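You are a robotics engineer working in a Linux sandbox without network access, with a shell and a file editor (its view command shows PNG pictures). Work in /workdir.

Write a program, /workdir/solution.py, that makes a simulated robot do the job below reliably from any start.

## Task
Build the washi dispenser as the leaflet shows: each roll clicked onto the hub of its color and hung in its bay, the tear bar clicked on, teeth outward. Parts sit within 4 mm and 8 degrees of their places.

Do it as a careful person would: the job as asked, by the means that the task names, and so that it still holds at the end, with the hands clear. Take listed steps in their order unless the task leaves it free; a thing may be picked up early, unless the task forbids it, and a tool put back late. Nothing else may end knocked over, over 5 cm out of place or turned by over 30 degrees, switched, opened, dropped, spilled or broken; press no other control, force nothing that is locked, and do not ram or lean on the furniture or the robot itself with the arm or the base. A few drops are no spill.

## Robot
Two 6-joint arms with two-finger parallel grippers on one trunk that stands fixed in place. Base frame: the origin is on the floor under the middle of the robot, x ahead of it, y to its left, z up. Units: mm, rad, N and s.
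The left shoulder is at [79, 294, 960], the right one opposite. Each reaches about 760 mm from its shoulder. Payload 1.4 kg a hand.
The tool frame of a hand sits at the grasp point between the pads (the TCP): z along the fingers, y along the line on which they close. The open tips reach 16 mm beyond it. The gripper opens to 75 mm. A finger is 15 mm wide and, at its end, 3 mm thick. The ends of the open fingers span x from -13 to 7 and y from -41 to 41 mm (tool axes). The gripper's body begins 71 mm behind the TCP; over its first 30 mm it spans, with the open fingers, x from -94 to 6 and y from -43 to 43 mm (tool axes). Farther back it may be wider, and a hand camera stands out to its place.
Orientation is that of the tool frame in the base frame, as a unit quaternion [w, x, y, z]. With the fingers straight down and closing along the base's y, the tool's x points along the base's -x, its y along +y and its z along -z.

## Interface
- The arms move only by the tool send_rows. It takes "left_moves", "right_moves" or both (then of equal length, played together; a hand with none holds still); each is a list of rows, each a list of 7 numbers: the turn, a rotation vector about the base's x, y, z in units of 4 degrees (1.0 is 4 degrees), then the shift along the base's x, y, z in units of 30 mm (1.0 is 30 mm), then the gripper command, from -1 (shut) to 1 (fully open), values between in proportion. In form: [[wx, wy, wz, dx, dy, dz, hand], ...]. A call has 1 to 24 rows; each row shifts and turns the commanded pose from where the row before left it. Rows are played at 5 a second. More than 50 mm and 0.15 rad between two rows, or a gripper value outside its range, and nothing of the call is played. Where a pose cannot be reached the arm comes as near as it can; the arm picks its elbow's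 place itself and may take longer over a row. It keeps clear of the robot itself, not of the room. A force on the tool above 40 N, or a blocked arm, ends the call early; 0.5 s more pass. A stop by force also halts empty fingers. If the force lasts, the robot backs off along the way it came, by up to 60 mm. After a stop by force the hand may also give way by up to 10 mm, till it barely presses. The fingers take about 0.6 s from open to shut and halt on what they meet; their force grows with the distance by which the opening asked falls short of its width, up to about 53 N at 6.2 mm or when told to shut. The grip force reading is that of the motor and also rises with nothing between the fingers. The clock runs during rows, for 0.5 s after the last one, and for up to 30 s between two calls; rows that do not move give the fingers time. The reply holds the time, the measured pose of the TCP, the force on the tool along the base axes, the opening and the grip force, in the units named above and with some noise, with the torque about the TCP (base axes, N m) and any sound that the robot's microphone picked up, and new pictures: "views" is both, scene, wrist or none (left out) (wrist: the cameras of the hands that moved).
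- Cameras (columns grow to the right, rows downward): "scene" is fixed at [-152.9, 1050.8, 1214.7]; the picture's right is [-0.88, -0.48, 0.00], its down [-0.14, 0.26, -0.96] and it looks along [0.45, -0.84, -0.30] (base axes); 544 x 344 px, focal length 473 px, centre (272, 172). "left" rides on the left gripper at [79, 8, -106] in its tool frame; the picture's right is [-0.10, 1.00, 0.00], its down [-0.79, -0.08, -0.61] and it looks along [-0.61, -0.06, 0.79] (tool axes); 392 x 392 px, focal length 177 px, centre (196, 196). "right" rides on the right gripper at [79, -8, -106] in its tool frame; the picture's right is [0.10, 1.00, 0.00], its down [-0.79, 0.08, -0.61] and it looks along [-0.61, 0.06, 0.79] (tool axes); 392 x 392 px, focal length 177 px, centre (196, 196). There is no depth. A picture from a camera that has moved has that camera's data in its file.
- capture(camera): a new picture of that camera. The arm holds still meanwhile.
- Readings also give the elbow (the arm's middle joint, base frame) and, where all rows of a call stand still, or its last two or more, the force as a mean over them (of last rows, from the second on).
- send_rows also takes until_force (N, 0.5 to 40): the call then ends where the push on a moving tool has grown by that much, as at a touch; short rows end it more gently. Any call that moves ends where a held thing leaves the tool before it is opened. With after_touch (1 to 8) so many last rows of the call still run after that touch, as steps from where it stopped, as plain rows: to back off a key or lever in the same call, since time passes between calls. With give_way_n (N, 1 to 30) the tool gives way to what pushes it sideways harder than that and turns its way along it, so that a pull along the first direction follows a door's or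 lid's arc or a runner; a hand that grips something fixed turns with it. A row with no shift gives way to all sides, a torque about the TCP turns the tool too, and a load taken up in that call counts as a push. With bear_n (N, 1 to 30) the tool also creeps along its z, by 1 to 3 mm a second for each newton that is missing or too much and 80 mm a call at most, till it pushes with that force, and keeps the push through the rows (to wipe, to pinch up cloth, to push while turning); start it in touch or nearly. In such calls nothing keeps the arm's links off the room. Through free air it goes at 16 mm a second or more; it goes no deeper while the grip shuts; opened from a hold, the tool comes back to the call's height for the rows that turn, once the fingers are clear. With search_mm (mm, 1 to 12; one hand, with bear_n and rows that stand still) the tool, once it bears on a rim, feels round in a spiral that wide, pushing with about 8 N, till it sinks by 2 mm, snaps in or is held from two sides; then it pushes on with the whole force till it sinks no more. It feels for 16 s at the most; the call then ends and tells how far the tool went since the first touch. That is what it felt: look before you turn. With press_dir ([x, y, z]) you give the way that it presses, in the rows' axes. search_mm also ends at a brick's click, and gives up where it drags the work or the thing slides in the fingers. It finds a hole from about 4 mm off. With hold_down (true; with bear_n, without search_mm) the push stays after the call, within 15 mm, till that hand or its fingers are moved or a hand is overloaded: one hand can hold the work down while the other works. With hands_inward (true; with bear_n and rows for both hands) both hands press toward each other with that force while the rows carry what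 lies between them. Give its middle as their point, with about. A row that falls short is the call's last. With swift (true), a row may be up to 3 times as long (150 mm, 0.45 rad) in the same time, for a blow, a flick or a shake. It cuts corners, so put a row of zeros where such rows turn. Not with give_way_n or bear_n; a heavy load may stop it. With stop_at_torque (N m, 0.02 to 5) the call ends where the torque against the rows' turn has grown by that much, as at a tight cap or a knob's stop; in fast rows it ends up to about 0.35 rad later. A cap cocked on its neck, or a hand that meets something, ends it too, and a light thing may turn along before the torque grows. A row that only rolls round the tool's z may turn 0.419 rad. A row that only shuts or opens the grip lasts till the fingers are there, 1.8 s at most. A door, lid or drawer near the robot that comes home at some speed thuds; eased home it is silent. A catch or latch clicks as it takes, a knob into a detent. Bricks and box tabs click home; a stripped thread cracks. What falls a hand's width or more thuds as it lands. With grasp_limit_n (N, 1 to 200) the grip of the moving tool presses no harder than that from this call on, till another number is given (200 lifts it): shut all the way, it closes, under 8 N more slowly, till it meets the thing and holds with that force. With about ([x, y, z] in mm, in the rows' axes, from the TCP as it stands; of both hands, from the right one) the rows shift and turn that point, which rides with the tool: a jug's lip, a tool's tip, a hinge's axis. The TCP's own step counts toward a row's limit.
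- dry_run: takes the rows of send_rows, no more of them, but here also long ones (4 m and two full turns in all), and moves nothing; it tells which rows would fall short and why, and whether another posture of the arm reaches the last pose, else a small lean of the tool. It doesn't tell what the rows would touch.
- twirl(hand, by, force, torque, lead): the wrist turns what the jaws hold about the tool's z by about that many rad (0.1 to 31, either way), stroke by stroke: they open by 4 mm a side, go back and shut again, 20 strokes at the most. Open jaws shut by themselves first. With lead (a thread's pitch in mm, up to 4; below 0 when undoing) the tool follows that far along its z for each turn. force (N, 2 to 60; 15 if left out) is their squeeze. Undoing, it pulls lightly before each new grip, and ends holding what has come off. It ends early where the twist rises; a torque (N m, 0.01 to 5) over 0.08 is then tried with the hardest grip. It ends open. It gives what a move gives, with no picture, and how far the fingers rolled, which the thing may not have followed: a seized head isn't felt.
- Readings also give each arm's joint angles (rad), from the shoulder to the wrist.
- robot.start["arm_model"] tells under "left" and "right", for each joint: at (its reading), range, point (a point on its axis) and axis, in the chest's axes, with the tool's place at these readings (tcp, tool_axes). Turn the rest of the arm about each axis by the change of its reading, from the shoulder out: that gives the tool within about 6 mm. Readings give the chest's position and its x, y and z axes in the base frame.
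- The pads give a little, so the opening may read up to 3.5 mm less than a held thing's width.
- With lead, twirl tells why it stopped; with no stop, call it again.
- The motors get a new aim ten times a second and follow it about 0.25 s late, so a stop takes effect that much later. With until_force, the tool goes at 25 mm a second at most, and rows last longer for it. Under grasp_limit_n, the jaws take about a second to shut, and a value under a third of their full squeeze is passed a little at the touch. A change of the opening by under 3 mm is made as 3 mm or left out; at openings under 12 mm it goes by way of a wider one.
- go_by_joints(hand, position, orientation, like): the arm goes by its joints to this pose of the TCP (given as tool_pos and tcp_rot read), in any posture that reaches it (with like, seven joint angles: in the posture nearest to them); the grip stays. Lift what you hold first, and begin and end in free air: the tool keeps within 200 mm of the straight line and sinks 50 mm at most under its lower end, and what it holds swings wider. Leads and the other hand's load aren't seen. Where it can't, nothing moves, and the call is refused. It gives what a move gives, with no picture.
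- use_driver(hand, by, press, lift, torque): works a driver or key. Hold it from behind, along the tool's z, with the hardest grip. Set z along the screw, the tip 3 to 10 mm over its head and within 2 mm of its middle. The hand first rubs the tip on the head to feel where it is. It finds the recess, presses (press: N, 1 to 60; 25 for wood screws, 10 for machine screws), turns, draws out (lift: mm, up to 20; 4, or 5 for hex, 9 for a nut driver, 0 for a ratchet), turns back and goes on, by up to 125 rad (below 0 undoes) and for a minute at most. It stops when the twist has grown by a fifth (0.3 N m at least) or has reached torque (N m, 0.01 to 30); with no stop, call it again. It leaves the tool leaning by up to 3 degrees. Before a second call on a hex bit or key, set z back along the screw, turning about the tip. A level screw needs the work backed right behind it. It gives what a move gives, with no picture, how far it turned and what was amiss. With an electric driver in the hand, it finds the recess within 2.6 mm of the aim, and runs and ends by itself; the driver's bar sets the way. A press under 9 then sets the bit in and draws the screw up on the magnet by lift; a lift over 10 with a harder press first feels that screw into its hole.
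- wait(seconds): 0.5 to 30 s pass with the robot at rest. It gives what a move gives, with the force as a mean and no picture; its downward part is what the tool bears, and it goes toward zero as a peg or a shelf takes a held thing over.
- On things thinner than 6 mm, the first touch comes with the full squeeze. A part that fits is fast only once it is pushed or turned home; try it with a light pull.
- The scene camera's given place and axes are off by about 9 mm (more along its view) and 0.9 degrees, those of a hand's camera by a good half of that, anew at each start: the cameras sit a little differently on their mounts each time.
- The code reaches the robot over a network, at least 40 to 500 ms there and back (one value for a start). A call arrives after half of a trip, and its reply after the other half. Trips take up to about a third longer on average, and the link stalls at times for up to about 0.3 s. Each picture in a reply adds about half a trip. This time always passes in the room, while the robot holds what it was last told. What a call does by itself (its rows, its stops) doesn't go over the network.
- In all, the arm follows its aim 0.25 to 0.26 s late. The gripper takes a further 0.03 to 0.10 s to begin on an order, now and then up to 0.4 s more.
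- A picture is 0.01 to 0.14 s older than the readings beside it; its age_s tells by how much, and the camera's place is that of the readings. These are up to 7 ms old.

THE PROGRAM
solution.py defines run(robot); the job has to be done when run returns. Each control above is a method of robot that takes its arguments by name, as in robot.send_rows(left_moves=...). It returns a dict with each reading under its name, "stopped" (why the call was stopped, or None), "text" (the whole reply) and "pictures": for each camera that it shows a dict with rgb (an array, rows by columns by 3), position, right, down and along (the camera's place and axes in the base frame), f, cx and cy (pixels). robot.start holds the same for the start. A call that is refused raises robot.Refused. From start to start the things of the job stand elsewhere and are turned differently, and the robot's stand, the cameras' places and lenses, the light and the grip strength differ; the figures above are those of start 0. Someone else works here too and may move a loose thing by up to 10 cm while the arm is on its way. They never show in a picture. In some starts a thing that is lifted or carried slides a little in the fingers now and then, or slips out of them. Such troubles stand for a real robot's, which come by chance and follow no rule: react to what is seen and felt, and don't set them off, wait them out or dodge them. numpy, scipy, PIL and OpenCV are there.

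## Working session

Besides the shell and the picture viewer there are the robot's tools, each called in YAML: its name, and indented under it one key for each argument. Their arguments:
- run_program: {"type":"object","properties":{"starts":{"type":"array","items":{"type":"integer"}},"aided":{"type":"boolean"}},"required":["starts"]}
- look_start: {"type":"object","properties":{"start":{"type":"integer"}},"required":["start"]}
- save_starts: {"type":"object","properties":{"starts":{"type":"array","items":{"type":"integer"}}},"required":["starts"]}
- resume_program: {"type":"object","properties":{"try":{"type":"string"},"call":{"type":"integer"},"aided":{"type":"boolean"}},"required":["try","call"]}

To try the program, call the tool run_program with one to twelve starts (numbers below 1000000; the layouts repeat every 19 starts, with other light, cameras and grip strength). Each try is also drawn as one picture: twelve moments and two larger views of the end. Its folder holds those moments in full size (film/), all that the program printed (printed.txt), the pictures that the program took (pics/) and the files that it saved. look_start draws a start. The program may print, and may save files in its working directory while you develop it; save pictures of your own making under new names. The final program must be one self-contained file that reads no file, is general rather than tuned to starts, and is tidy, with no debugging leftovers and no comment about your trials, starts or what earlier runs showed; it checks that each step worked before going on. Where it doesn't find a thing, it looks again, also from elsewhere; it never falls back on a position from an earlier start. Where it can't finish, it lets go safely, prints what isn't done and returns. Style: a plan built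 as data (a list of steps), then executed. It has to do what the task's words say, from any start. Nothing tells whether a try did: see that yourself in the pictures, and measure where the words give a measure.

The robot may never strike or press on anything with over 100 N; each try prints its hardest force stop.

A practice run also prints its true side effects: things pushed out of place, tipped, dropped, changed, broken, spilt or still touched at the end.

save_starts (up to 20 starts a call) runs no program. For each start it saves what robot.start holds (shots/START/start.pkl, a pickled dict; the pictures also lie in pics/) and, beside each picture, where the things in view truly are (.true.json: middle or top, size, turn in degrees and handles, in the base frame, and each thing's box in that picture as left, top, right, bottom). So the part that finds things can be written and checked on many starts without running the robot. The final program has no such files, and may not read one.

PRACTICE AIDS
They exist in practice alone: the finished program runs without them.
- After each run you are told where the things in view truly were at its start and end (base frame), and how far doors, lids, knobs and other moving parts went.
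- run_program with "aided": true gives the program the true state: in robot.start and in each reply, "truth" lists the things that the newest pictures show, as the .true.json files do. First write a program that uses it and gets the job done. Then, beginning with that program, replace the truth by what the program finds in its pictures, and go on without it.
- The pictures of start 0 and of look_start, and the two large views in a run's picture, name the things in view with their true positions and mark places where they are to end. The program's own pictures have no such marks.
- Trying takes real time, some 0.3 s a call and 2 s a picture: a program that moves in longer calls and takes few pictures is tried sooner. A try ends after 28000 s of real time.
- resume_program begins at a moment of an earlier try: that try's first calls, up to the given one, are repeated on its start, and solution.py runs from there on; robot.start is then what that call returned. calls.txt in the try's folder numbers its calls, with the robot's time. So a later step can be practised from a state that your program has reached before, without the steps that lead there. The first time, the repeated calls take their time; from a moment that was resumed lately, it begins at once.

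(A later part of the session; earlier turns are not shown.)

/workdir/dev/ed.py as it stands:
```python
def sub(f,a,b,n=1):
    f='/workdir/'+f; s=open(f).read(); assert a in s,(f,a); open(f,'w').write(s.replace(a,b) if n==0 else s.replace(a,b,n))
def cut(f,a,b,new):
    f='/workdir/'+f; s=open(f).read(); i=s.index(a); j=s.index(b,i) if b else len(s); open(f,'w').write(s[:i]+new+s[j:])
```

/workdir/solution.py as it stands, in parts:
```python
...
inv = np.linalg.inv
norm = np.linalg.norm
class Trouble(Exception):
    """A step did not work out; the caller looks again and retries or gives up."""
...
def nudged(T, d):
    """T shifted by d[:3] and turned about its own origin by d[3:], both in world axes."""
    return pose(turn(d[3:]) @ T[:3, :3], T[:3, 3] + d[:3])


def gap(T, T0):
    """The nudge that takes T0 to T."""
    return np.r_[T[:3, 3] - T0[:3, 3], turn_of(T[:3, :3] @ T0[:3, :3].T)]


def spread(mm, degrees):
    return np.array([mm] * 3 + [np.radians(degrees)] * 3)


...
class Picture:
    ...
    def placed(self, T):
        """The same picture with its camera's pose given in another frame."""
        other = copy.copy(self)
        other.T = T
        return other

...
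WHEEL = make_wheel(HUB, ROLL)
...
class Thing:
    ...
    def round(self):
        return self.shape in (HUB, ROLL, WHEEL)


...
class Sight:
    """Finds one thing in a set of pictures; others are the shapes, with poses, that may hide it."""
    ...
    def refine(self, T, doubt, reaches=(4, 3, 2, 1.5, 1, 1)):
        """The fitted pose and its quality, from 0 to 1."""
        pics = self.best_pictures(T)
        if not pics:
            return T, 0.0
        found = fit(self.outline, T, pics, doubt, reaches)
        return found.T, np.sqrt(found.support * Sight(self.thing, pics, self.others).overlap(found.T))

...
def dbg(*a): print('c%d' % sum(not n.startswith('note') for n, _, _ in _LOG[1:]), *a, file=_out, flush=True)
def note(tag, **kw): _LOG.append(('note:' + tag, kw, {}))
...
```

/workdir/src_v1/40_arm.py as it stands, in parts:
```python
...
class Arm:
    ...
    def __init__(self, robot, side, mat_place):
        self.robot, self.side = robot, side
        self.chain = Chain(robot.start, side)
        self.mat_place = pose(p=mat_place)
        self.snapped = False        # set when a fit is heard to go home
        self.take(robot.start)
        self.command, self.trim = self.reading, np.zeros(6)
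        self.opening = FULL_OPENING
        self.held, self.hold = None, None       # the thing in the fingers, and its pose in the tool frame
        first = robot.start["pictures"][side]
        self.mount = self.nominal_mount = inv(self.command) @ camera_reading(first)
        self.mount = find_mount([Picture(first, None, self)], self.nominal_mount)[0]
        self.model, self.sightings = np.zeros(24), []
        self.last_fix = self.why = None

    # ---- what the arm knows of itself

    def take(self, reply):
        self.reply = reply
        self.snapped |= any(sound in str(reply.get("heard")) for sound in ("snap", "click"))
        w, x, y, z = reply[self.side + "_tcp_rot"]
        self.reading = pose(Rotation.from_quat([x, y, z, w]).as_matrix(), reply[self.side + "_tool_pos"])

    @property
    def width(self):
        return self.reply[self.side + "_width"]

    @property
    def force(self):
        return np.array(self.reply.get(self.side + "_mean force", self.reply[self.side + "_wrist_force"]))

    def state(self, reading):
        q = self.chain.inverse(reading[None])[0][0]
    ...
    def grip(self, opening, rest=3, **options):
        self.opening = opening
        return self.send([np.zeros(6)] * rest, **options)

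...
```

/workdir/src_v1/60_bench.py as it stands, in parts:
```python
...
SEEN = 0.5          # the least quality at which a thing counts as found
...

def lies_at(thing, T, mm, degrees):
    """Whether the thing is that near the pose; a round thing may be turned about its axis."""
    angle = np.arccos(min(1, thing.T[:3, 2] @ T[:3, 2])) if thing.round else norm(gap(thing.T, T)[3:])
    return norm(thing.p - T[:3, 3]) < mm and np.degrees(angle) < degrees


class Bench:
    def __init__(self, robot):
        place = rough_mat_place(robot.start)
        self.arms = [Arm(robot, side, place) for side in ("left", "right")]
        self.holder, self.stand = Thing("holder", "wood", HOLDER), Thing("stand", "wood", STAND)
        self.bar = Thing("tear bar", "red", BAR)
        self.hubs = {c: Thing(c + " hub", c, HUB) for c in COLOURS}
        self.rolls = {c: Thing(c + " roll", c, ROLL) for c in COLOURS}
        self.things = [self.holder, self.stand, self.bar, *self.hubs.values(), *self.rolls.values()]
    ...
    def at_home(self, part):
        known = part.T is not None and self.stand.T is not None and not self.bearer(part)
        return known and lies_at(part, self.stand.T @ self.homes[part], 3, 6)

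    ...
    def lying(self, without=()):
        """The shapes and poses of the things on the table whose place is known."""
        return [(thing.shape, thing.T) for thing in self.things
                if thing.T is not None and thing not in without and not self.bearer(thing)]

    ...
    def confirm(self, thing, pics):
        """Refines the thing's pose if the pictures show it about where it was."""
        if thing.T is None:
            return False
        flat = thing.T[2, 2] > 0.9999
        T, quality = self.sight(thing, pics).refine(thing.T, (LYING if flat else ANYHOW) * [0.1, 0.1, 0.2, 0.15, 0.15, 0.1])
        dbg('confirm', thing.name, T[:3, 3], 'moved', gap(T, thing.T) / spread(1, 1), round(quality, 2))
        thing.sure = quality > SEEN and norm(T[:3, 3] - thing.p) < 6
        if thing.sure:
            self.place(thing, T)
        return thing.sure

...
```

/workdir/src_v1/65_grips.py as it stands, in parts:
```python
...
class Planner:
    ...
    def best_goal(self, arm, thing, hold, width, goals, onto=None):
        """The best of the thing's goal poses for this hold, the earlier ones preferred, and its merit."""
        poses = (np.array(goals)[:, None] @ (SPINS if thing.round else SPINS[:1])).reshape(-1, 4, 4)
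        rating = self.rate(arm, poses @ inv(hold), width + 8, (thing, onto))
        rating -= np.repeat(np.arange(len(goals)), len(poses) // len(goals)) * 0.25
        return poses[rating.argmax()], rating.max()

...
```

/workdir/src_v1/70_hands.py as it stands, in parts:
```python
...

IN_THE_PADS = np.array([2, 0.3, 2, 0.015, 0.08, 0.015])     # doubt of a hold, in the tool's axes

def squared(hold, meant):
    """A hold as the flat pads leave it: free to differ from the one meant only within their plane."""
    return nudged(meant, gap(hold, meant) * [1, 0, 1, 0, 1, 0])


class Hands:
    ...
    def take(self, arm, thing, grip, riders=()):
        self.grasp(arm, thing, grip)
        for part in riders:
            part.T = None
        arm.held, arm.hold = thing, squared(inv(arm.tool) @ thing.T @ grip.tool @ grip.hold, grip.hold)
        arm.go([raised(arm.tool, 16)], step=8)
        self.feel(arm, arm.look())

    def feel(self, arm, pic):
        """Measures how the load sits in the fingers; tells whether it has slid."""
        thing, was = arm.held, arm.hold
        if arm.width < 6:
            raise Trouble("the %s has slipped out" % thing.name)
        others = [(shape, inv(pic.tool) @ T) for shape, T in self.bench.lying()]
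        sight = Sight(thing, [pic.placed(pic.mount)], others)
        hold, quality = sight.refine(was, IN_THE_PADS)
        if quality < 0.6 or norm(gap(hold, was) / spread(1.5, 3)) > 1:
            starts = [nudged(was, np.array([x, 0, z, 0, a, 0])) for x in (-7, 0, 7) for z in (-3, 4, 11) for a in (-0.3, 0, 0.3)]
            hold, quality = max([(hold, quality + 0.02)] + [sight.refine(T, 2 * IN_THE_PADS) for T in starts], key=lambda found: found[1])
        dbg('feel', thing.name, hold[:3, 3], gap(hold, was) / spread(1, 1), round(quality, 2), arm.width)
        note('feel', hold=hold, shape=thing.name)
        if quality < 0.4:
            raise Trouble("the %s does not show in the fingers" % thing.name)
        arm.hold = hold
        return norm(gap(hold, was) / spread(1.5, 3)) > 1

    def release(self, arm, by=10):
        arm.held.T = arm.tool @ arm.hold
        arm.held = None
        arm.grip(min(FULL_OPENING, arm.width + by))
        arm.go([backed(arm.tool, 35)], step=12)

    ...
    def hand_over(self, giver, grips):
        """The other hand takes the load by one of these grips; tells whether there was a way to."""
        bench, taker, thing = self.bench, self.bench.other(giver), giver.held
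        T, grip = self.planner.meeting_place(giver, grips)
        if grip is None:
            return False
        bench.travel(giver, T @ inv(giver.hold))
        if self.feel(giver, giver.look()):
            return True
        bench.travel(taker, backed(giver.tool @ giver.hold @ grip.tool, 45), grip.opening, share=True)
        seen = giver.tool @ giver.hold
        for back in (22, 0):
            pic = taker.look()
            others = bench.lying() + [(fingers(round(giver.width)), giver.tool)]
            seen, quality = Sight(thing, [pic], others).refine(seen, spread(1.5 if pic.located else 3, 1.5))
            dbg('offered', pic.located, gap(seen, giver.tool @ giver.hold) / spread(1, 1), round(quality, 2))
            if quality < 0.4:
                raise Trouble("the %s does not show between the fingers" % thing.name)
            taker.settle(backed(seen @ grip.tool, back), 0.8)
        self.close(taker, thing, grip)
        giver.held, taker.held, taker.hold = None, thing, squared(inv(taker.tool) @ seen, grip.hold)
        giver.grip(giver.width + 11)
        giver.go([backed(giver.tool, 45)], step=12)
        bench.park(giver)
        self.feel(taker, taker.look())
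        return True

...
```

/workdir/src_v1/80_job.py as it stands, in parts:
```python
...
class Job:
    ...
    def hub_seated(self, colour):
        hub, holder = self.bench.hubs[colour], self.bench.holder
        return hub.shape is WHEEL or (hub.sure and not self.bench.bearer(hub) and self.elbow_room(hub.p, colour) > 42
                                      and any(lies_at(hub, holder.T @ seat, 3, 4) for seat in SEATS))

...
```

```bash
cd /workdir; cat > tmp/e1.py <<'EOF'
exec(open('/workdir/dev/ed.py').read())
cut('src/60_bench.py','def lies_at(','class Bench:','''def alike(thing, A, B, mm, degrees):
    """Whether two poses of the thing are that near; a round thing may be turned about its axis."""
    angle = np.arccos(np.clip(A[:3, 2] @ B[:3, 2], -1, 1)) if thing.round else norm(gap(A, B)[3:])
    return norm(A[:3, 3] - B[:3, 3]) < mm and np.degrees(angle) < degrees


''')
sub('src/60_bench.py','lies_at(part, self.stand.T @ self.homes[part], 3, 6)','alike(part, part.T, self.stand.T @ self.homes[part], 3, 6)')
sub('src/80_job.py','lies_at(hub, holder.T @ seat, 3, 4)','alike(hub, hub.T, holder.T @ seat, 3, 4)')
cut('src/70_hands.py','    def feel(','    def release(','''    def feel(self, arm, pic):
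        """Measures how the load sits in the fingers; tells whether it has slid."""
        thing, was = arm.held, arm.hold
        if arm.width < 6:
            raise Trouble("the %s has slipped out" % thing.name)
        others = [(shape, inv(pic.tool) @ T) for shape, T in self.bench.lying()]
        sight = Sight(thing, [pic.placed(pic.mount)], others)
        hold, quality = sight.refine(arm.settled_hold, IN_THE_PADS)
        if quality < 0.6 or not alike(thing, hold, arm.settled_hold, 1.5, 3):
            tilts = (0,) if thing.round and abs(was[1, 2]) > 0.9 else (-0.3, 0, 0.3)
            starts = [nudged(was, np.array([x, 0, z, 0, a, 0])) for x in (-7, 0, 7) for z in (-3, 4, 11) for a in tilts]
            tries = [sight.refine(T, 4 * IN_THE_PADS) for T in starts + [hold]]
            hold, quality = max([(hold, quality + 0.03)] + tries, key=lambda found: found[1])
        dbg('feel', thing.name, hold[:3, 3], gap(hold, was) / spread(1, 1), round(quality, 2), arm.width)
        note('feel', hold=hold, shape=thing.name)
        if quality < 0.4:
            raise Trouble("the %s does not show in the fingers" % thing.name)
        if not alike(thing, hold, arm.settled_hold, 1.5, 3):
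            arm.settled_hold = hold
        arm.hold = hold
        return not alike(thing, hold, was, 2, 3)

''')
sub('src/70_hands.py','IN_THE_PADS = np.array([2, 0.3, 2, 0.015, 0.08, 0.015])','IN_THE_PADS = np.array([1, 0.2, 1, 0.01, 0.05, 0.01])')
sub('src/70_hands.py','''        arm.held, arm.hold = thing, squared(inv(arm.tool) @ thing.T @ grip.tool @ grip.hold, grip.hold)
''','''        arm.bear(thing, squared(inv(arm.tool) @ thing.T @ grip.tool @ grip.hold, grip.hold))
''')
sub('src/70_hands.py','''        giver.held, taker.held, taker.hold = None, thing, squared(inv(taker.tool) @ seen, grip.hold)
''','''        taker.bear(thing, squared(inv(taker.tool) @ seen, grip.hold))
        giver.held = None
''')
sub('src/40_arm.py','''        self.held, self.hold = None, None       # the thing in the fingers, and its pose in the tool frame
''','''        self.bear(None, None)
''')
sub('src/40_arm.py','''    @property
    def width(self):''','''    def bear(self, thing, hold):
        """Notes the thing in the fingers and its pose in the tool frame: as last seen, and since its last slide."""
        self.held, self.hold, self.settled_hold = thing, hold, hold

    @property
    def width(self):''')
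sub('src/65_grips.py','len(poses) // len(goals)) * 0.25','len(poses) // len(goals)) * 0.7')
sub('src/60_bench.py','''        thing.sure = quality > SEEN and norm(T[:3, 3] - thing.p) < 6
''','''        thing.sure = quality > (0.8 if thing.shape is WHEEL else 1) * SEEN and norm(T[:3, 3] - thing.p) < 6
''')
EOF
python3 tmp/e1.py; sh dev/mk.sh dev/none.py; grep -n "lies_at" solution.py; grep "goal\|ready" runs/012_start5/dbg.txt | sed 's/np.float64//g' | cut -c1-200 | head -40
```

```text
c27 ready pink hub [('left', [1.5, 0.7, 0.6, 1.0, 2.0]), ('right', [])]
c40 goal pink hub -0.61 [ 40. -40.  18.] tool z [-0.05 -0.19 -0.98]
c60 ready pink roll [('left', [1.6, 0.9, 0.7, 1.1, 2.1]), ('right', [])]
c70 goal pink roll -0.42 [-0.  0.  0.] tool z [ 0.18 -0.   -0.98]
c90 ready pink roll on its hub [('left', [1.1]), ('right', [1.2])]
c110 ready pink roll on its hub [('left', [1.1]), ('right', [1.2])]
c110 goal pink roll on its hub -1.2 [-46.5  10.   49. ] tool z [ 0.3   0.03 -0.95]
c113 goal pink roll on its hub -2.6 [-46.5  10.   49. ] tool z [ 0.29  0.03 -0.96]
c128 ready pink roll on its hub [('left', [1.1]), ('right', [1.2])]
c130 ready pink roll on its hub [('left', [1.1]), ('right', [1.2])]
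c130 goal pink roll on its hub -1.67 [-46.5  10.   49. ] tool z [ 0.34  0.01 -0.94]
c159 ready yellow hub [('left', [1.5, 0.7, 0.6, 1.0, 2.0]), ('right', [2.7])]
c172 goal yellow hub -0.28 [ 40. -40.  18.] tool z [ 0.18  0.05 -0.98]
c197 ready yellow roll [('left', [1.6, 0.9, 0.7, 1.1, 2.1]), ('right', [])]
c213 goal yellow roll -0.91 [ 0. -0.  0.] tool z [ 0.48  0.13 -0.87]
c236 ready yellow roll on its hub [('left', [1.2]), ('right', [1.2])]
c254 ready yellow roll on its hub [('left', [1.2]), ('right', [1.2])]
c254 goal yellow roll on its hub -1.25 [-15.5  10.   49. ] tool z [ 0.22  0.03 -0.98]
c292 ready green hub [('left', [1.5, 0.7, 0.6, 1.0, 2.0]), ('right', [])]
c301 goal green hub -0.22 [ 40. -40.  18.] tool z [-0.04 -0.17 -0.98]
c328 ready green roll [('left', [1.6, 0.9, 0.7, 1.1, 2.1]), ('right', [])]
c340 goal green roll -0.38 [0. 0. 0.] tool z [-0.05 -0.17 -0.98]
c367 ready green roll on its hub [('left', [1.2]), ('right', [1.2])]
c385 ready green roll on its hub [('left', [1.2]), ('right', [1.2])]
c385 goal green roll on its hub -1.33 [15.5 10.  49. ] tool z [ 0.26  0.01 -0.97]
c417 ready purple hub [('left', [1.5, 0.7, 0.6, 1.0, 2.0]), ('right', [])]
c427 goal purple hub -0.39 [ 40. -40.  18.] tool z [ 0.04 -0.17 -0.99]
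c449 ready purple roll [('left', [1.6, 0.9, 0.7, 1.1, 2.1]), ('right', [])]
c474 ready purple roll [('left', [1.6, 0.9, 0.7, 1.1, 2.1]), ('right', [])]
c488 goal purple roll -0.23 [ 0.  0. -0.] tool z [ 0.17  0.04 -0.99]
c512 ready purple roll on its hub [('left', [2.4]), ('right', [1.2])]
c532 ready purple roll on its hub [('left', [2.4]), ('right', [1.2])]
c532 goal purple roll on its hub -0.91 [46.5 10.  49. ] tool z [ 0.22  0.02 -0.97]
c563 ready tear bar [('left', [2.8, 1.6, 1.6, 2.2, 0.9, 0.9, 1.5, 2.8]), ('right', [1.6, 1.6, 2.2, 2.1, 0.9, 0.9, 1.5, 2.8])]
c572 goal tear bar -1.15 [  0. -42.  32.] tool z [ 0.01 -0.01 -1.  ]
```

run_program:
  starts: [0,1,2,8]

```text
start 0: the program ran to its end; ended at 1168 s after 690 calls; force stops 0; side effects: none; picture: runs/013_start0/film.png
truly, at the start (base frame, mm): dispenser stand middle [550.0, 53.0, 774.0], turned 91.0 degrees; pink hub middle [378.0, 125.0, 762.0], turned -67.0 degrees; yellow hub middle [455.0, 381.0, 762.0], turned 1.0 degrees; green hub middle [444.0, 125.0, 762.0], turned -92.0 degrees; purple hub middle [376.0, -2.0, 762.0], turned -79.0 degrees; pink washi roll middle [530.0, -245.0, 755.0], turned 21.0 degrees; yellow washi roll middle [433.0, -251.0, 755.0], turned -164.0 degrees; green washi roll middle [347.0, -120.0, 755.0], turned 67.0 degrees; purple washi roll middle [509.0, -69.0, 755.0], turned 105.0 degrees; tear bar middle [593.0, -150.0, 752.0], turned -84.0 degrees; mounting board middle [450.0, -630.0, 901.0], turned -90.0 degrees; hub holder middle [510.0, 260.0, 752.0], turned -90.0 degrees; blue work mat middle [470.0, 55.0, 744.0], turned -90.0 degrees; cats drawer middle [474.0, -713.0, 770.0], slid to 0.0 (shut 0.0, open 302.0); glue tin middle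 [650.0, -630.0, 909.0], turned 180.0 degrees
truly, at the end (base frame, mm): dispenser stand middle [475.0, -176.0, 774.0], turned 1.0 degrees; pink hub middle [429.0, -166.0, 788.0], turned -89.0 degrees; yellow hub middle [460.0, -165.0, 788.0], turned 90.0 degrees; green hub middle [491.0, -165.0, 788.0], turned -90.0 degrees; purple hub middle [522.0, -165.0, 788.0], turned 91.0 degrees; pink washi roll middle [429.0, -166.0, 788.0], turned 91.0 degrees; yellow washi roll middle [460.0, -165.0, 788.0], turned -90.0 degrees; green washi roll middle [492.0, -165.0, 788.0], turned 90.0 degrees; purple washi roll middle [522.0, -165.0, 788.0], turned -89.0 degrees; tear bar middle [476.0, -219.0, 785.0], turned 0.0 degrees; mounting board middle [450.0, -630.0, 901.0], turned -90.0 degrees; hub holder middle [511.0, 260.0, 752.0], turned -90.0 degrees; cats drawer middle [474.0, -713.0, 770.0], slid to 0.0 (shut 0.0, open 302.0); glue tin middle [650.0, -630.0, 909.0], turned 180.0 degrees; blue work mat middle [470.0, 55.0, 744.0], turned -90.0 degrees
truly, parts that move: cats drawer slides from 0 (shut) to 302 (open) mm: 0 at the start, 0 to 0 on the way, 0 at the end; pink mailer right front ear turns from 90 (shut) to 0 (open) degrees: -0 at the start, -0 to -0 on the way, -0 at the end
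The dispenser is built.

start 1: the program ran to its end; ended at 971 s after 642 calls; force stops 0; side effects: none; picture: runs/013_start1/film.png
truly, at the start (base frame, mm): dispenser stand middle [536.0, -79.0, 774.0], turned 63.0 degrees; pink hub middle [556.0, 227.0, 764.0], turned -78.0 degrees; yellow hub middle [421.0, 125.0, 762.0], turned -8.0 degrees; green hub middle [574.0, 58.0, 762.0], turned 109.0 degrees; purple hub middle [476.0, 229.0, 763.0], turned -83.0 degrees; pink washi roll middle [390.0, -353.0, 755.0], turned 54.0 degrees; yellow washi roll middle [406.0, -143.0, 755.0], turned 144.0 degrees; green washi roll middle [502.0, -358.0, 755.0], turned -51.0 degrees; purple washi roll middle [489.0, -257.0, 755.0], turned -165.0 degrees; tear bar middle [656.0, -50.0, 752.0], turned -84.0 degrees; blue work mat middle [509.0, -54.0, 744.0], turned -88.0 degrees
truly, at the end (base frame, mm): dispenser stand middle [522.0, -111.0, 774.0], turned 77.0 degrees; pink hub middle [502.0, -153.0, 788.0], turned 167.0 degrees; purple hub middle [523.0, -64.0, 788.0], turned -12.0 degrees; pink washi roll middle [502.0, -153.0, 788.0], turned -13.0 degrees; yellow washi roll middle [509.0, -124.0, 788.0], turned -13.0 degrees; green washi roll middle [516.0, -93.0, 788.0], turned 167.0 degrees; purple washi roll middle [523.0, -64.0, 788.0], turned 168.0 degrees; tear bar middle [656.0, -50.0, 752.0], turned -84.0 degrees; blue work mat middle [509.0, -54.0, 744.0], turned -88.0 degrees; washi dispenser leaflet middle [813.0, -8.0, 873.0], turned -90.0 degrees; hub holder middle [543.0, 152.0, 752.0], turned -88.0 degrees
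detours[arm] for arm in ready})
                ~~~~~~~~~~~~~~^^^^^^^^^^^^^^^^^^^^^^^^^^^^^^^^^^^^^^^^^^^^^^^^^^^^^^^^^^
  File "solution.py", line 1344, in choose
    closed = thing.T @ grip.tool @ grip.hold
                       ^^^^^^^^^
AttributeError: 'NoneType' object has no attribute 'tool'

start 2: the program ran to its end; ended at 245 s after 158 calls; force stops 0; side effects: none; picture: runs/013_start2/film.png
truly, at the start (base frame, mm): dispenser stand middle [588.0, 2.0, 774.0], turned 56.0 degrees; pink hub middle [579.0, 290.0, 762.0], turned -50.0 degrees; yellow hub middle [455.0, 128.0, 762.0], turned -65.0 degrees; green hub middle [467.0, 264.0, 762.0], turned -81.0 degrees; purple hub middle [514.0, 137.0, 766.0], turned -91.0 degrees; pink washi roll middle [445.0, -107.0, 755.0], turned -72.0 degrees; yellow washi roll middle [507.0, -138.0, 755.0], turned 87.0 degrees; green washi roll middle [405.0, -242.0, 755.0], turned 40.0 degrees; purple washi roll middle [400.0, -12.0, 755.0], turned 168.0 degrees; tear bar middle [662.0, -195.0, 752.0], turned -95.0 degrees; mounting board middle [500.0, -680.0, 901.0], turned -90.0 degrees
truly, at the end (base frame, mm): dispenser stand middle [497.0, -12.0, 774.0], turned 116.0 degrees; yellow hub middle [455.0, 128.0, 762.0], turned -65.0 degrees; green hub middle [408.0, 255.0, 763.0], turned -76.0 degrees; purple hub middle [514.0, 137.0, 766.0], turned -91.0 degrees; pink washi roll middle [437.0, -99.0, 755.0], turned -72.0 degrees; yellow washi roll middle [507.0, -138.0, 755.0], turned 87.0 degrees; green washi roll middle [405.0, -242.0, 755.0], turned 40.0 degrees; purple washi roll middle [400.0, -12.0, 755.0], turned 168.0 degrees; tear bar middle [662.0, -195.0, 752.0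], turned -95.0 degrees; blue work mat middle [512.0, -28.0, 744.0], turned -91.0 degrees; mounting board middle [500.0, -680.0, 901.0], turned -90.0 degrees; hub holder middle [555.0, 176.0, 752.0], turned -91.0 degrees; cats drawer middle [524.0, -763.0, 770.0], slid to 0.0 (shut 0.0, open 302.0)
truly, parts that move: cats drawer slides from 0 (shut) to 302 (open) mm: 0 at the start, 0 to 0 on the way, 0 at the end
Trouble: no free way for the left hand
Trouble: no free way for the left hand
Trouble: no free way for the left hand
Trouble: no free way for the left hand
Trouble: no free way for the left hand
Trouble: no free way for the left hand
Trouble: no free way for the left hand
Trouble: no free way for the left hand
Trouble: no free way for the left hand
Not done: click the pink roll onto its hub; hang the pink roll in its bay; stand the yellow hub in the holder; click the yellow roll onto its hub; hang the yellow roll in its bay; stand the green hub in the holder; click the green roll onto its hub; hang the green roll in its bay; stand the purple hub in the holder; click the purple roll onto its hub; hang the purple roll in its bay; click the tear bar on; check the dispenser

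start 8: the program ran to its end; ended at 194 s after 112 calls; force stops 0; side effects: none; picture: runs/013_start8/film.png
truly, at the start (base frame, mm): dispenser stand middle [519.0, -79.0, 774.0], turned 76.0 degrees; pink hub middle [419.0, 132.0, 763.0], turned -2.0 degrees; yellow hub middle [378.0, 204.0, 762.0], turned -134.0 degrees; green hub middle [450.0, 268.0, 762.0], turned -171.0 degrees; purple hub middle [340.0, 80.0, 762.0], turned 31.0 degrees; pink washi roll middle [364.0, -243.0, 755.0], turned -14.0 degrees; yellow washi roll middle [383.0, -81.0, 755.0], turned 65.0 degrees; green washi roll middle [350.0, -362.0, 755.0], turned 71.0 degrees; purple washi roll middle [490.0, -254.0, 755.0], turned -88.0 degrees; tear bar middle [589.0, -256.0, 752.0], turned -83.0 degrees; hub holder middle [496.0, 152.0, 752.0], turned -89.0 degrees; blue work mat middle [461.0, -53.0, 744.0], turned -89.0 degrees
truly, at the end (base frame, mm): dispenser stand middle [519.0, -79.0, 774.0], turned 76.0 degrees; pink hub middle [455.0, 191.0, 766.0], turned -166.0 degrees; yellow hub middle [378.0, 204.0, 762.0], turned -134.0 degrees; green hub middle [450.0, 268.0, 762.0], turned -171.0 degrees; purple hub middle [340.0, 80.0, 762.0], turned 31.0 degrees; pink washi roll middle [365.0, -217.0, 755.0], turned -13.0 degrees; yellow washi roll middle [383.0, -81.0, 755.0], turned 65.0 degrees; green washi roll middle [350.0, -362.0, 755.0], turned 71.0 degrees; purple washi roll middle [490.0, -254.0, 755.0], turned -88.0 degrees; tear bar middle [589.0, -256.0, 752.0], turned -83.0 degrees; mounting board middle [450.0, -730.0, 901.0], turned -90.0 degrees; hub holder middle [496.0, 152.0, 752.0], turned -89.0 degrees; blue work mat middle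 [461.0, -53.0, 744.0], turned -89.0 degrees
Trouble: no free way for the left hand
Trouble: no free way for the left hand
Trouble: no free way for the left hand
Trouble: no free way for the left hand
Trouble: no free way for the left hand
Trouble: no free way for the left hand
Trouble: no free way for the left hand
Not done: click the pink roll onto its hub; hang the pink roll in its bay; stand the yellow hub in the holder; click the yellow roll onto its hub; hang the yellow roll in its bay; stand the green hub in the holder; click the green roll onto its hub; hang the green roll in its bay; stand the purple hub in the holder; click the purple roll onto its hub; hang the purple roll in its bay; click the tear bar on; check the dispenser
```

```bash
cd /workdir; cat > dev/d.sh <<'EOF'
# usage: d.sh run start pattern
sed 's/np.float64//g' /workdir/runs/$1_start$2/dbg.txt | grep -a "${3:-.}" | cut -c1-${4:-190}
EOF
sh dev/d.sh 013 0 "STEP\|TROUBLE\|EXTRA\|final\|wriggle\|stand room\|stand to\|rest\|pass"
```

```text
c0 STEP find the parts 0.0
c22 STEP stand the pink hub in the holder 25.1
c22 stand room [-0.42]
c22 stand to [-60. -30. -90.] -0.01997576529643874 19.72212014872731
c50 stand room [-0.02]
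c88 STEP click the pink roll onto its hub 161.8
c88 stand room [-0.02]
c105 rest pink roll 1.75 [-100.    20.     7.5]
c146 EXTRA {'heard': 'snap'}
c150 STEP hang the pink roll in its bay 262.5
c150 stand room [-0.03]
c150 rest pink roll on its hub -50 False
c150 pass 6 295 -3.12 [-82.14 115.8   55.75] axis [0.28 0.53 0.8 ] giver [-0.19 -0.42 -0.89] taker [ 0.51  0.62 -0.6 ]
c181 wriggle 1.5 [ 0.52 -0.04 14.72  0.26 -0.03  0.32] [-2.4 -1.5 -1.1]
c190 STEP stand the yellow hub in the holder 294.6
c190 stand room [-0.03]
c219 STEP click the yellow roll onto its hub 381.5
c219 stand room [-0.03]
c234 rest yellow roll 1.82 [-140.     0.     7.5]
c289 EXTRA {'heard': 'snap'}
c293 STEP hang the yellow roll in its bay 494.8
c293 stand room [-0.03]
c293 rest yellow roll on its hub -50 False
c293 pass 6 308 -4.13 [-114.6    19.93   55.55] axis [0.31 0.8  0.51] giver [-0.16 -0.78 -0.6 ] taker [ 0.68  0.19 -0.7 ]
c370 STEP stand the green hub in the holder 536.0
c370 stand room [-0.03]
c370 stand to [ -15. -195.    0.] 0.25 25.0
c392 stand room [0.54]
c424 STEP click the green roll onto its hub 703.6
c424 stand room [0.54]
c461 EXTRA {'heard': 'snap'}
c465 STEP hang the green roll in its bay 775.7
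c465 stand room [0.54]
c465 rest green roll on its hub -50 False
c465 pass 24 1330 -2.37 [-126.28   32.27   55.04] axis [0.38 0.75 0.54] giver [-0.28 -0.68 -0.67] taker [ 0.31  0.44 -0.84]
c503 STEP stand the purple hub in the holder 808.1
c503 stand room [0.54]
c539 STEP click the purple roll onto its hub 902.2
c539 stand room [0.54]
c582 EXTRA {'heard': 'snap'}
c586 STEP hang the purple roll in its bay 977.6
c586 stand room [0.54]
c586 rest purple roll on its hub -50 False
c586 pass 16 593 -2.37 [-74.94  27.74  55.03] axis [-0.11  0.46  0.88] giver [ 0.32 -0.79 -0.53] taker [-0.2   0.86 -0.48]
c625 STEP click the tear bar on 1013.5
c625 stand room [1.14]
c643 rest tear bar 1.8 [  40. -100.    0.]
c680 EXTRA {'heard': 'snap'}
c684 STEP check the dispenser 1013.5
c689 final pink roll on its hub [ 0.3   0.49 -0.03] True
c689 final yellow roll on its hub [-0.1   0.36 -0.1 ] True
c689 final green roll on its hub [ 0.92  0.27 -1.04] True
c689 final purple roll on its hub [-0.24  0.39  0.02] True
c689 final tear bar [0.19 0.   0.  ] True
```

```bash
cd /workdir; sh dev/d.sh 013 8 | tail -n +20 | head -75
```

```text
c22 search purple hub [-117.96  135.8    14.5 ] [-0. -0.  1.] 0.85
c22 search pink roll [-100.97 -186.64    7.49] [-0. -0.  1.] 0.74
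c22 search yellow roll [-78.08 -25.86   7.51] [-0. -0.  1.] 0.64
c22 search green roll [-118.02 -305.61    7.5 ] [-0. -0.  1.] 0.79
c22 search purple roll [  24.95 -200.76    7.5 ] [-0. -0.  1.] 0.7
c22 STEP stand the pink hub in the holder 25.6
c22 stand room [0.27]
c22 travel right [-157.3  -362.38  202.81] level 144 17
c23 travel left [-10.88 186.61 101.11] level 101 18
c25 travel left [-23.8  162.83 101.11] level 101 8
c27 search pink hub [-37.93 185.95  15.56] [-0.32  0.    0.95] 0.84
c27 ready pink hub [('left', [1.5, 0.7, 0.6, 1.0, 2.0]), ('right', [2.7])]
c27 choose pink hub -0.55 ('left', (0.6), 28.2, 45.2, array([ 0.09,  0.15, -0.98]), array([-1.45, -2.51, 11.8 ]))
c27 travel left [-59.07 177.45  62.45] level 62 30
c30 confirm pink hub [-37.83 185.59  15.35] moved [ 0.1  -0.36 -0.22  0.06 -1.14  0.01] 0.82
c35 at grip [-0.13 -0.2   0.32  0.18  0.11  0.08] [-1.6  0.4  0.6]
c36 closed 27.3 28.2 51.1 [-0.89 -0.01  0.42]
c38 feel pink hub [-1.16 -0.05 13.22] [-0.4  -0.05  0.79 -0.05  0.2   0.01] 0.81 27.3
c38 goal pink hub -0.24 [ 40. -40.  18.] tool z [-0.05 -0.17 -0.98]
c38 travel left [  1.09 248.25  46.8 ] level 52 34
c41 feel pink hub [-1.22 -0.06 13.21] [-0.07 -0.01 -0.01 -0.14 -0.2   0.03] 0.83 27.3
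c41 confirm holder [ 40.16 204.83  -0.  ] moved [ 0.02 -0.06  0.   -0.   -0.   -0.01] 0.91
c41 above True [-2.78  0.59  8.81  0.06  0.18 -0.04]
c45 feel pink hub [-1.24 -0.04 13.32] [-0.01  0.02  0.1   0.01  0.21 -0.  ] 0.84 27.3
c45 confirm holder [ 40.12 204.8   -0.  ] moved [-0.03 -0.02  0.   -0.   -0.   -0.02] 0.89
c45 above True [-0.06 -0.33 -0.18  0.23  0.04  0.32]
c46 lower 5 [ 0.05 -0.12  5.93  0.29  0.01  0.34] [-0.8  0.4  1.4]
c47 lower 1 [ 0.29  0.86  1.11  0.21 -0.04  0.44] [-2.6  0.5  3.3]
c48 lower -2 [-0.11  0.88  0.51  0.21 -0.04  0.44] [-1.7 -0.3  6.5]
c50 travel left [ 26.58 251.21 104.38] level 64 22
c52 travel left [ 18.06 225.52 104.38] level 104 8
c54 search pink hub [ -0.28 244.12  18.  ] [-0.  0.  1.] 0.87
c54 STEP click the pink roll onto its hub 105.9
c54 stand room [0.27]
c54 travel left [-135.43  473.12  200.7 ] level 106 16
c55 travel right [ -84.71 -163.89   86.76] level 87 12
c57 travel right [ -73.14 -189.36   86.76] level 87 8
c59 search pink roll [-100.92 -186.8     7.5 ] [-0. -0.  1.] 0.7
c59 ready pink roll [('left', [1.6, 0.9, 0.7, 1.1, 2.1]), ('right', [])]
c59 choose pink roll -4.34 ('left', (2.1), 44, 61.0, array([ 0.25, -0.43, -0.87]), array([-3.18,  5.51, 11.56]))
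c59 travel right [-158.42 -362.98  203.12] level 87 13
c60 travel left [-114.11 -163.96   53.7 ] level 85 30
c63 confirm pink roll [-100.94 -186.81    7.5 ] moved [-0.02 -0.02 -0.    0.    0.    0.  ] 0.68
c71 at grip [-0.33  0.95 -1.31  0.08  0.14 -0.16] [-4.1  7.6  0.5]
c72 closed 41.6 44 50.9 [-2.36  3.97  1.  ]
c74 feel pink roll [-0.93 -0.02 14.39] [-0.98 -0.02  0.42 -0.03  0.26  0.02] 0.68 41.6
c74 goal pink roll -0.47 [-0.  0.  0.] tool z [-0.13 -0.48 -0.87]
c74 TROUBLE no free way for the left hand
c77 STEP click the pink roll onto its hub 143.2
c77 stand room [0.25]
c77 ready pink roll [('left', [1.6, 0.9, 0.7, 1.1, 2.1]), ('right', [])]
c77 goal pink roll -0.47 [-0.  0.  0.] tool z [-0.13 -0.48 -0.87]
c77 TROUBLE no free way for the left hand
c80 EXTRA {'left hand out of reach, approached as far as the arm can': 'row 2 (row 2: the arm is stretched; short by 10.0 mm and 0.0 rad)'}
c80 STEP click the pink roll onto its hub 146.4
c80 stand room [0.25]
c80 ready pink roll [('left', [1.6, 0.9, 0.7, 1.1, 2.1]), ('right', [])]
c80 goal pink roll -0.47 [-0.  0.  0.] tool z [-0.13 -0.48 -0.87]
c80 TROUBLE no free way for the left hand
c83 EXTRA {'left hand out of reach, approached as far as the arm can': 'row 3 (row 3: the arm is stretched; short by 9.0 mm and 0.0 rad)'}
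c83 STEP click the pink roll onto its hub 149.7
c83 stand room [0.25]
c83 ready pink roll [('left', [1.6, 0.9, 0.7, 1.1, 2.1]), ('right', [])]
c83 goal pink roll -0.47 [-0.  0.  0.] tool z [-0.13 -0.48 -0.87]
c83 TROUBLE no free way for the left hand
c86 EXTRA {'left hand out of reach, approached as far as the arm can': 'row 2 (row 2: the arm is stretched; short by 8.0 mm and 0.0 rad)'}
c86 STEP click the pink roll onto its hub 152.8
c86 stand room [0.25]
c86 ready pink roll [('left', [1.6, 0.9, 0.7, 1.1, 2.1]), ('right', [])]
c86 goal pink roll -0.47 [-0.  0.  0.] tool z [-0.13 -0.48 -0.87]
c86 TROUBLE no free way for the left hand
c89 EXTRA {'left hand out of reach, approached as far as the arm can': 'row 2 (row 2: the arm is stretched; short by 6.0 mm and 0.0 rad)'}
c89 STEP click the pink roll onto its hub 155.9
c89 stand room [0.25]
c89 ready pink roll [('left', [1.6, 0.9, 0.7, 1.1, 2.1]), ('right', [])]
```

```bash
cd /workdir; sh dev/d.sh 013 2 | tail -n +22 | grep -v "lower\|above" | head -75
```

```text
c22 search yellow roll [  -3.09 -109.8     7.5 ] [-0. -0.  1.] 0.78
c22 search green roll [-104.   -214.73    7.5 ] [-0.  0.  1.] 0.75
c22 search purple roll [-111.95   13.98    7.5 ] [0. 0. 1.] 0.67
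c22 STEP stand the pink hub in the holder 27.0
c22 stand room [-1.]
c22 choose stand -1.88 ('left', (1.9), 10.0, 27.0, array([ 0.  , -0.5 , -0.87]), array([-0.  , 28.87, 55.03]))
c22 stand to [-90. -15.  60.] 0.25 13.087905883789062
c22 travel right [-212.66 -397.39  200.76] level 133 19
c23 travel left [34.13 58.15 89.67] level 90 22
c25 confirm stand [74.87 31.57 -0.  ] moved [-0.15  0.17 -0.   -0.   -0.   -0.06] 0.77
c29 at grip [ 0.54 -0.61  0.42 -0.21 -0.07  0.02] [-4.2   2.68  0.57]
c30 closed 9.6 10.0 59.8 [ 2.76 -1.36  1.52]
c32 feel stand [ 3.71  0.1  61.73] [ 0.09  0.1  -0.07  0.03 -0.53  0.21] 0.77 9.6
c32 travel left [-39.38   3.94  69.44] level 80 16
c34 feel stand [ 3.67  0.13 61.76] [-0.04  0.03  0.02 -0.02 -0.12  0.07] 0.76 9.6
c44 travel left [-32.89   7.68 135.03] level 96 10
c46 travel left [-31.49  27.55 135.03] level 135 12
c48 review tear bar 0.2737556561085973
c48 confirm tear bar [ 153.4  -165.75    0.  ] moved [-1.34 -0.94  0.   -0.   -0.   -0.37] 0.37
c48 search tear bar [ 154.17 -165.15    0.  ] [-0.05 -1.   -0.  ] 0.39
c48 search stand [-14.84  16.36  -0.01] [-0.45  0.89 -0.  ] 0.82
c48 stand room [0.33]
c48 travel left [ 66.43 309.25 104.06] level 104 15
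c50 travel left [ 56.26 312.06 104.06] level 104 12
c52 review tear bar 0.2463768115942029
c52 confirm tear bar [ 150.51 -165.65    0.  ] moved [-4.23 -0.84 -0.    0.   -0.   -2.8 ] 0.32
c52 search tear bar [119.34 -29.98  32.  ] [-0.09 -1.   -0.  ] 0.33
c52 search pink hub [ 63.13 319.19  14.5 ] [-0.  0.  1.] 0.79
c52 ready pink hub [('left', [1.5, 0.7, 0.6, 1.0, 2.0]), ('right', [])]
c52 choose pink hub -0.7 ('left', (0.6), 28.2, 45.2, array([ 0.17,  0.  , -0.98]), array([-2.89,  0.  , 11.8 ]))
c52 travel left [ 53.29 319.19  65.69] level 66 10
c54 confirm pink hub [ 62.98 319.32  14.5 ] moved [-0.15  0.13  0.    0.   -0.    0.  ] 0.78
c61 at grip [ 0.26 -0.33  0.57 -0.17  0.19  0.1 ] [-5.05 -0.23  0.43]
c62 closed 27.2 28.2 59.9 [-1.82  0.32  0.32]
c64 feel pink hub [-0.46  0.15 12.16] [-0.01  0.15 -0.67  0.03  0.61 -0.  ] 0.73 27.2
c64 goal pink hub -0.52 [ 40. -40.  18.] tool z [-0.05 -0.17 -0.98]
c64 travel left [  0.49 247.52  45.88] level 39 20
c66 feel pink hub [-0.85  0.05 12.62] [-0.38 -0.09  0.46 -0.01 -0.3   0.  ] 0.65 27.2
c66 confirm holder [ 40.08 204.85   0.01] moved [ 0.19 -0.02  0.   -0.   -0.   -0.03] 0.9
c72 feel pink hub [-0.97  0.07 12.73] [-0.12  0.02  0.11 -0.07 -0.13  0.01] 0.65 27.2
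c72 confirm holder [ 40.1  204.87   0.01] moved [ 0.02  0.02  0.   -0.   -0.    0.  ] 0.9
c75 feel pink hub [-0.89  0.04 12.65] [ 0.07 -0.04 -0.08  0.03  0.27 -0.01] 0.65 27.2
c75 confirm holder [ 40.09 204.85   0.01] moved [-0.01 -0.02  0.   -0.    0.   -0.02] 0.9
c81 feel pink hub [-0.89  0.08 12.64] [ 0.01  0.04 -0.01  0.06 -0.07 -0.01] 0.68 27.2
c81 confirm holder [ 40.08 204.85   0.01] moved [-0.01 -0.    0.   -0.   -0.    0.  ] 0.9
c87 feel pink hub [-1.01  0.05 12.86] [-0.12 -0.02  0.23 -0.1   0.02  0.02] 0.65 27.2
c87 confirm holder [ 40.09 204.84   0.01] moved [ 0.01 -0.01  0.   -0.   -0.    0.01] 0.9
c91 feel pink hub [-0.77 -0.02 12.55] [ 0.24 -0.07 -0.31 -0.03 -0.1   0.  ] 0.67 27.2
c91 confirm holder [ 40.1  204.86   0.01] moved [ 0.01  0.02  0.   -0.   -0.    0.  ] 0.9
c97 feel pink hub [-0.74  0.04 12.47] [ 0.03  0.06 -0.09  0.08 -0.24 -0.01] 0.67 27.2
c97 confirm holder [ 40.13 204.89   0.01] moved [ 0.03  0.03  0.   -0.    0.    0.01] 0.9
c102 travel left [ 14.75 240.05 109.64] level 62 19
c104 travel left [  2.61 229.1  109.64] level 110 10
c106 review green hub 0.0
c106 confirm green hub [-49.12 291.21  14.5 ] moved [0. 0. 0. 0. 0. 0.] 0.0
c106 search green hub [-100.41 -168.37   26.59] [-0.54 -0.64 -0.54] 0.77
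c106 search pink hub [  0.06 245.07  18.01] [-0.  0.  1.] 0.81
c106 STEP click the pink roll onto its hub 164.9
c106 stand room [0.33]
c106 travel left [-213.62  442.45  205.42] level 110 18
c107 travel right [-57.93 -39.78  80.91] level 85 22
c110 travel right [-40.53 -66.27  86.43] level 82 14
c112 review green hub 0.11727163940965298
c112 confirm green hub [ -99.35 -168.46   26.78] moved [ 1.06 -0.09  0.19 -1.16 -0.34  0.71] 0.08
c112 search green hub [-112.88 -189.02   12.57] [ 0.11 -0.27  0.96] 0.24
c112 search pink roll [-65.93 -79.84   7.5 ] [-0. -0.  1.] 0.68
c112 ready pink roll [('left', [1.6, 0.9, 0.7, 1.1, 2.1]), ('right', [])]
c112 choose pink roll -1.41 ('left', (1.1), 44, 61.0, array([ 0.33, -0.09, -0.94]), array([-4.54,  1.22, 11.79]))
c112 travel right [-212.72 -397.47  201.34] level 85 22
c114 travel left [-83.68 -75.08  56.88] level 85 29
c117 confirm pink roll [-65.81 -79.84   7.5 ] moved [ 0.11 -0.01  0.   -0.   -0.   -0.  ] 0.55
c125 at grip [ 0.49 -0.09  0.56  0.21 -0.15 -0.04] [-4.9  4.1  1.3]
c126 closed 42.6 44 59.6 [-2.28  2.31  0.73]
c128 feel pink roll [ 0.96  0.07 12.46] [ 0.54  0.07 -0.53  0.07  0.18 -0.02] 0.61 42.6
c128 goal pink roll -0.56 [ 0. -0.  0.] tool z [-0.09 -0.33 -0.94]
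```

```bash
cd /workdir; sh dev/d.sh 013 1 "STEP\|TROUBLE\|EXTRA\|final\|wriggle\|stand room\|stand to\|rest\|pass"; sh dev/d.sh 013 1 | tail -n 22;  sh dev/d.sh 013 0 | sed -n '/^c293 STEP/,/^c370 STEP/p' | head -70
```

```text
c0 STEP find the parts 0.0
c22 STEP stand the pink hub in the holder 28.0
c22 stand room [0.02]
c22 stand to [-15. -30.  15.] 0.25 25.0
c51 stand room [0.32]
c83 STEP click the pink roll onto its hub 141.0
c83 stand room [0.32]
c97 rest pink roll 1.91 [-140.   -20.     7.5]
c142 EXTRA {'heard': 'snap'}
c146 STEP hang the pink roll in its bay 232.2
c146 stand room [0.32]
c146 rest pink roll on its hub -50 False
c146 pass 13 780 -3.11 [-71.91 143.    55.11] axis [-0.4   0.48  0.78] giver [ 0.4  -0.63 -0.67] taker [ 0.19  0.88 -0.44]
c190 STEP stand the yellow hub in the holder 268.5
c190 stand room [0.32]
c226 STEP click the yellow roll onto its hub 359.8
c226 stand room [0.32]
c269 EXTRA {'heard': 'snap'}
c273 STEP hang the yellow roll in its bay 427.6
c273 stand room [0.32]
c273 rest yellow roll on its hub -50 False
c273 pass 14 840 -3.11 [-54.19  75.92  55.08] axis [0.39 0.75 0.54] giver [-0.21 -0.57 -0.79] taker [ 0.45  0.36 -0.82]
c327 STEP stand the green hub in the holder 462.3
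c327 stand room [0.32]
c364 STEP click the green roll onto its hub 559.7
c364 stand room [0.32]
c381 rest green roll 1.88 [-140.   -40.     7.5]
c426 EXTRA {'heard': 'snap'}
c430 STEP hang the green roll in its bay 656.6
c430 stand room [0.32]
c430 rest green roll on its hub -50 False
c430 pass 14 840 -3.11 [-43.81  34.5   55.13] axis [-0.47  0.59  0.66] giver [ 0.48 -0.71 -0.52] taker [ 0.09  0.78 -0.62]
c468 STEP stand the purple hub in the holder 692.9
c468 stand room [0.32]
c502 STEP click the purple roll onto its hub 772.7
c502 stand room [0.32]
c516 rest purple roll 2.06 [-140.   -40.     7.5]
c593 EXTRA {'heard': 'snap'}
c597 STEP hang the purple roll in its bay 896.5
c597 stand room [0.32]
c597 rest purple roll on its hub -50 False
c597 pass 13 780 -3.81 [-59.11  59.49  56.09] axis [-0.18  0.76  0.62] giver [ 0.18 -0.86 -0.47] taker [ 0.23  0.65 -0.73]
c638 STEP click the tear bar on 929.5
c638 stand room [0.32]
c640 travel right [113.22   2.2   85.58] level 85 13
c642 search tear bar [150.96 -10.16   0.  ] [ 0.08 -1.   -0.  ] 0.52
c642 ready tear bar [('left', []), ('right', [4.3, 4.0, 2.5, 3.5, 4.7, 2.8, 4.0, 3.7])]
c642 Traceback (most recent call last):
  File "solution.py", line 1917, in run
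    try: _run(_Rec(robot))
         ~~~~^^^^^^^^^^^^^
  File "solution.py", line 1880, in run
    job.attempt(step.work, job, *step.arguments)
    ~~~~~~~~~~~^^^^^^^^^^^^^^^^^^^^^^^^^^^^^^^^^
  File "solution.py", line 1853, in attempt
    action(*arguments)
    ~~~~~~^^^^^^^^^^^^
  File "solution.py", line 1813, in fit_bar
    arm = hands.bring(bar, stand, [bench.homes[bar]])
  File "solution.py", line 1581, in bring
    arm, grip = planner.choose(thing, {arm: ready[arm] + detours[arm] for arm in ready})
                ~~~~~~~~~~~~~~^^^^^^^^^^^^^^^^^^^^^^^^^^^^^^^^^^^^^^^^^^^^^^^^^^^^^^^^^^
  File "solution.py", line 1344, in choose
    closed = thing.T @ grip.tool @ grip.hold
                       ^^^^^^^^^
AttributeError: 'NoneType' object has no attribute 'tool'
c293 STEP hang the yellow roll in its bay 494.8
c293 stand room [-0.03]
c293 ready yellow roll on its hub [('left', [2.2, 4.3, 3.9]), ('right', [3.2])]
c293 rest yellow roll on its hub -50 False
c293 pass 6 308 -4.13 [-114.6    19.93   55.55] axis [0.31 0.8  0.51] giver [-0.16 -0.78 -0.6 ] taker [ 0.68  0.19 -0.7 ]
c293 travel left [-113.     29.56   63.29] level 49 26
c296 feel yellow roll on its hub [-0.43  0.04 12.46] [ 0.04  0.02  0.02  0.01  0.54 -0.  ] 0.85 42.8
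c296 travel right [-161.95    9.19  107.11] level 107 36
c299 offered True [ 0.07 -0.73  0.03  0.58 -0.4   0.26] 0.8
c305 offered True [-0.17 -0.58 -0.08  0.91 -0.75  0.6 ] 0.78
c311 closed 17.8 19 53.5 [-0.23  0.1   0.09]
c313 travel left [-165.19  359.92  202.98] level 91 22
c315 feel yellow roll on its hub [-1.13 -0.22 25.96] [-0.14 -0.22 -0.25 -0.13  0.    0.11] 0.78 17.8
c315 ready yellow roll on its hub [('left', [2.2, 4.3, 3.9]), ('right', [3.2])]
c315 goal yellow roll on its hub -3.28 [-15.5  10.   50. ] tool z [-0.    0.5  -0.87]
c315 travel right [  3.95 -36.8  113.89] level 130 29
c318 feel yellow roll on its hub [-0.43 -0.12 26.5 ] [ 0.7   0.1   0.54 -0.21 -0.   -0.03] 0.74 17.8
c318 confirm stand [ 19.79 -32.94  -0.01] moved [ 0.1  -0.2  -0.    0.   -0.   -0.02] 0.85
c318 above True [ 0.73 -0.99  7.92 -0.21 -0.05  0.45]
c324 feel yellow roll on its hub [-0.83 -0.12 26.37] [-0.4  -0.   -0.13 -0.03 -0.    0.09] 0.74 17.8
c324 confirm stand [ 19.8  -32.98  -0.01] moved [ 0.01 -0.04 -0.    0.   -0.    0.01] 0.84
c324 above True [ 0.12 -0.91 -1.4   0.01  0.32 -0.36]
c330 feel yellow roll on its hub [-0.71 -0.13 26.33] [ 0.12 -0.01 -0.04  0.01  0.   -0.05] 0.73 17.8
c330 confirm stand [ 19.81 -32.95  -0.01] moved [ 0.01  0.03 -0.    0.   -0.    0.01] 0.84
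c330 above True [ 0.9  -0.71  1.21 -0.01  0.14 -0.02]
c334 feel yellow roll on its hub [-0.73 -0.14 26.3 ] [-0.02 -0.01 -0.03  0.09 -0.   -0.09] 0.72 17.8
c334 confirm stand [ 19.79 -32.96  -0.01] moved [-0.02 -0.01 -0.    0.   -0.    0.01] 0.84
c334 above True [ 1.22 -0.39  0.62  0.05 -0.04 -0.03]
c340 feel yellow roll on its hub [-1.04 -0.13 26.05] [-0.31  0.02 -0.25 -0.11  0.    0.08] 0.74 17.8
c340 confirm stand [ 19.84 -32.96  -0.01] moved [ 0.05  0.01 -0.    0.   -0.   -0.03] 0.84
c340 above True [-2.04 -0.59 -0.69 -0.07  0.98  0.1 ]
c346 feel yellow roll on its hub [-0.78 -0.13 26.44] [ 0.26  0.    0.39  0.02 -0.    0.04] 0.74 17.8
c346 confirm stand [ 19.84 -32.96  -0.01] moved [-0.   -0.   -0.    0.   -0.    0.02] 0.84
c346 above True [-0.64 -0.83 -1.06  0.14  0.29 -0.02]
c352 feel yellow roll on its hub [-0.63 -0.12 26.48] [ 0.15  0.01  0.04  0.01 -0.   -0.04] 0.72 17.8
c352 confirm stand [ 19.8  -32.98  -0.01] moved [-0.03 -0.03 -0.    0.   -0.   -0.02] 0.84
c352 above True [ 0.3  -0.92 -0.8   0.13  0.08 -0.08]
c358 lower 30 [ 0.55  0.64 32.21 -0.14 -0.09 -0.08] [ 0.3 -0.4  1.1]
c359 lower 25 [ 0.26  0.18 27.04 -0.05 -0.01 -0.06] [-0.1  0.6  1.4]
c360 lower 20 [ 0.49  0.12 21.25 -0.08  0.01 -0.14] [-1.5 -0.2  0.3]
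c361 lower 15 [ 0.13  0.14 15.08 -0.15  0.09 -0.12] [2.1 1.1 0.4]
c362 lower 10 [ 0.24  0.18 10.67 -0.08  0.01 -0.14] [1.3 0.1 0.4]
c363 lower 5 [ 0.86 -0.16  5.99 -0.07  0.01 -0.14] [-1.2 -0.8  0.5]
c364 lower 0 [ 0.28 -0.31  1.81 -0.07  0.01 -0.14] [-0.3 -0.5  1.4]
c366 travel right [ 10.8  -34.76 122.79] level 102 11
c368 travel right [ 13.76 -26.08 122.79] level 123 12
c370 confirm stand [ 19.69 -32.71  -0.01] moved [-0.11  0.27 -0.    0.   -0.    0.03] 0.86
c370 confirm yellow roll on its hub [  4.46 -22.58  39.54] moved [ 0.33  0.23 -0.45  0.01 -0.28 -0.44] 0.73
c370 STEP stand the green hub in the holder 536.0
```

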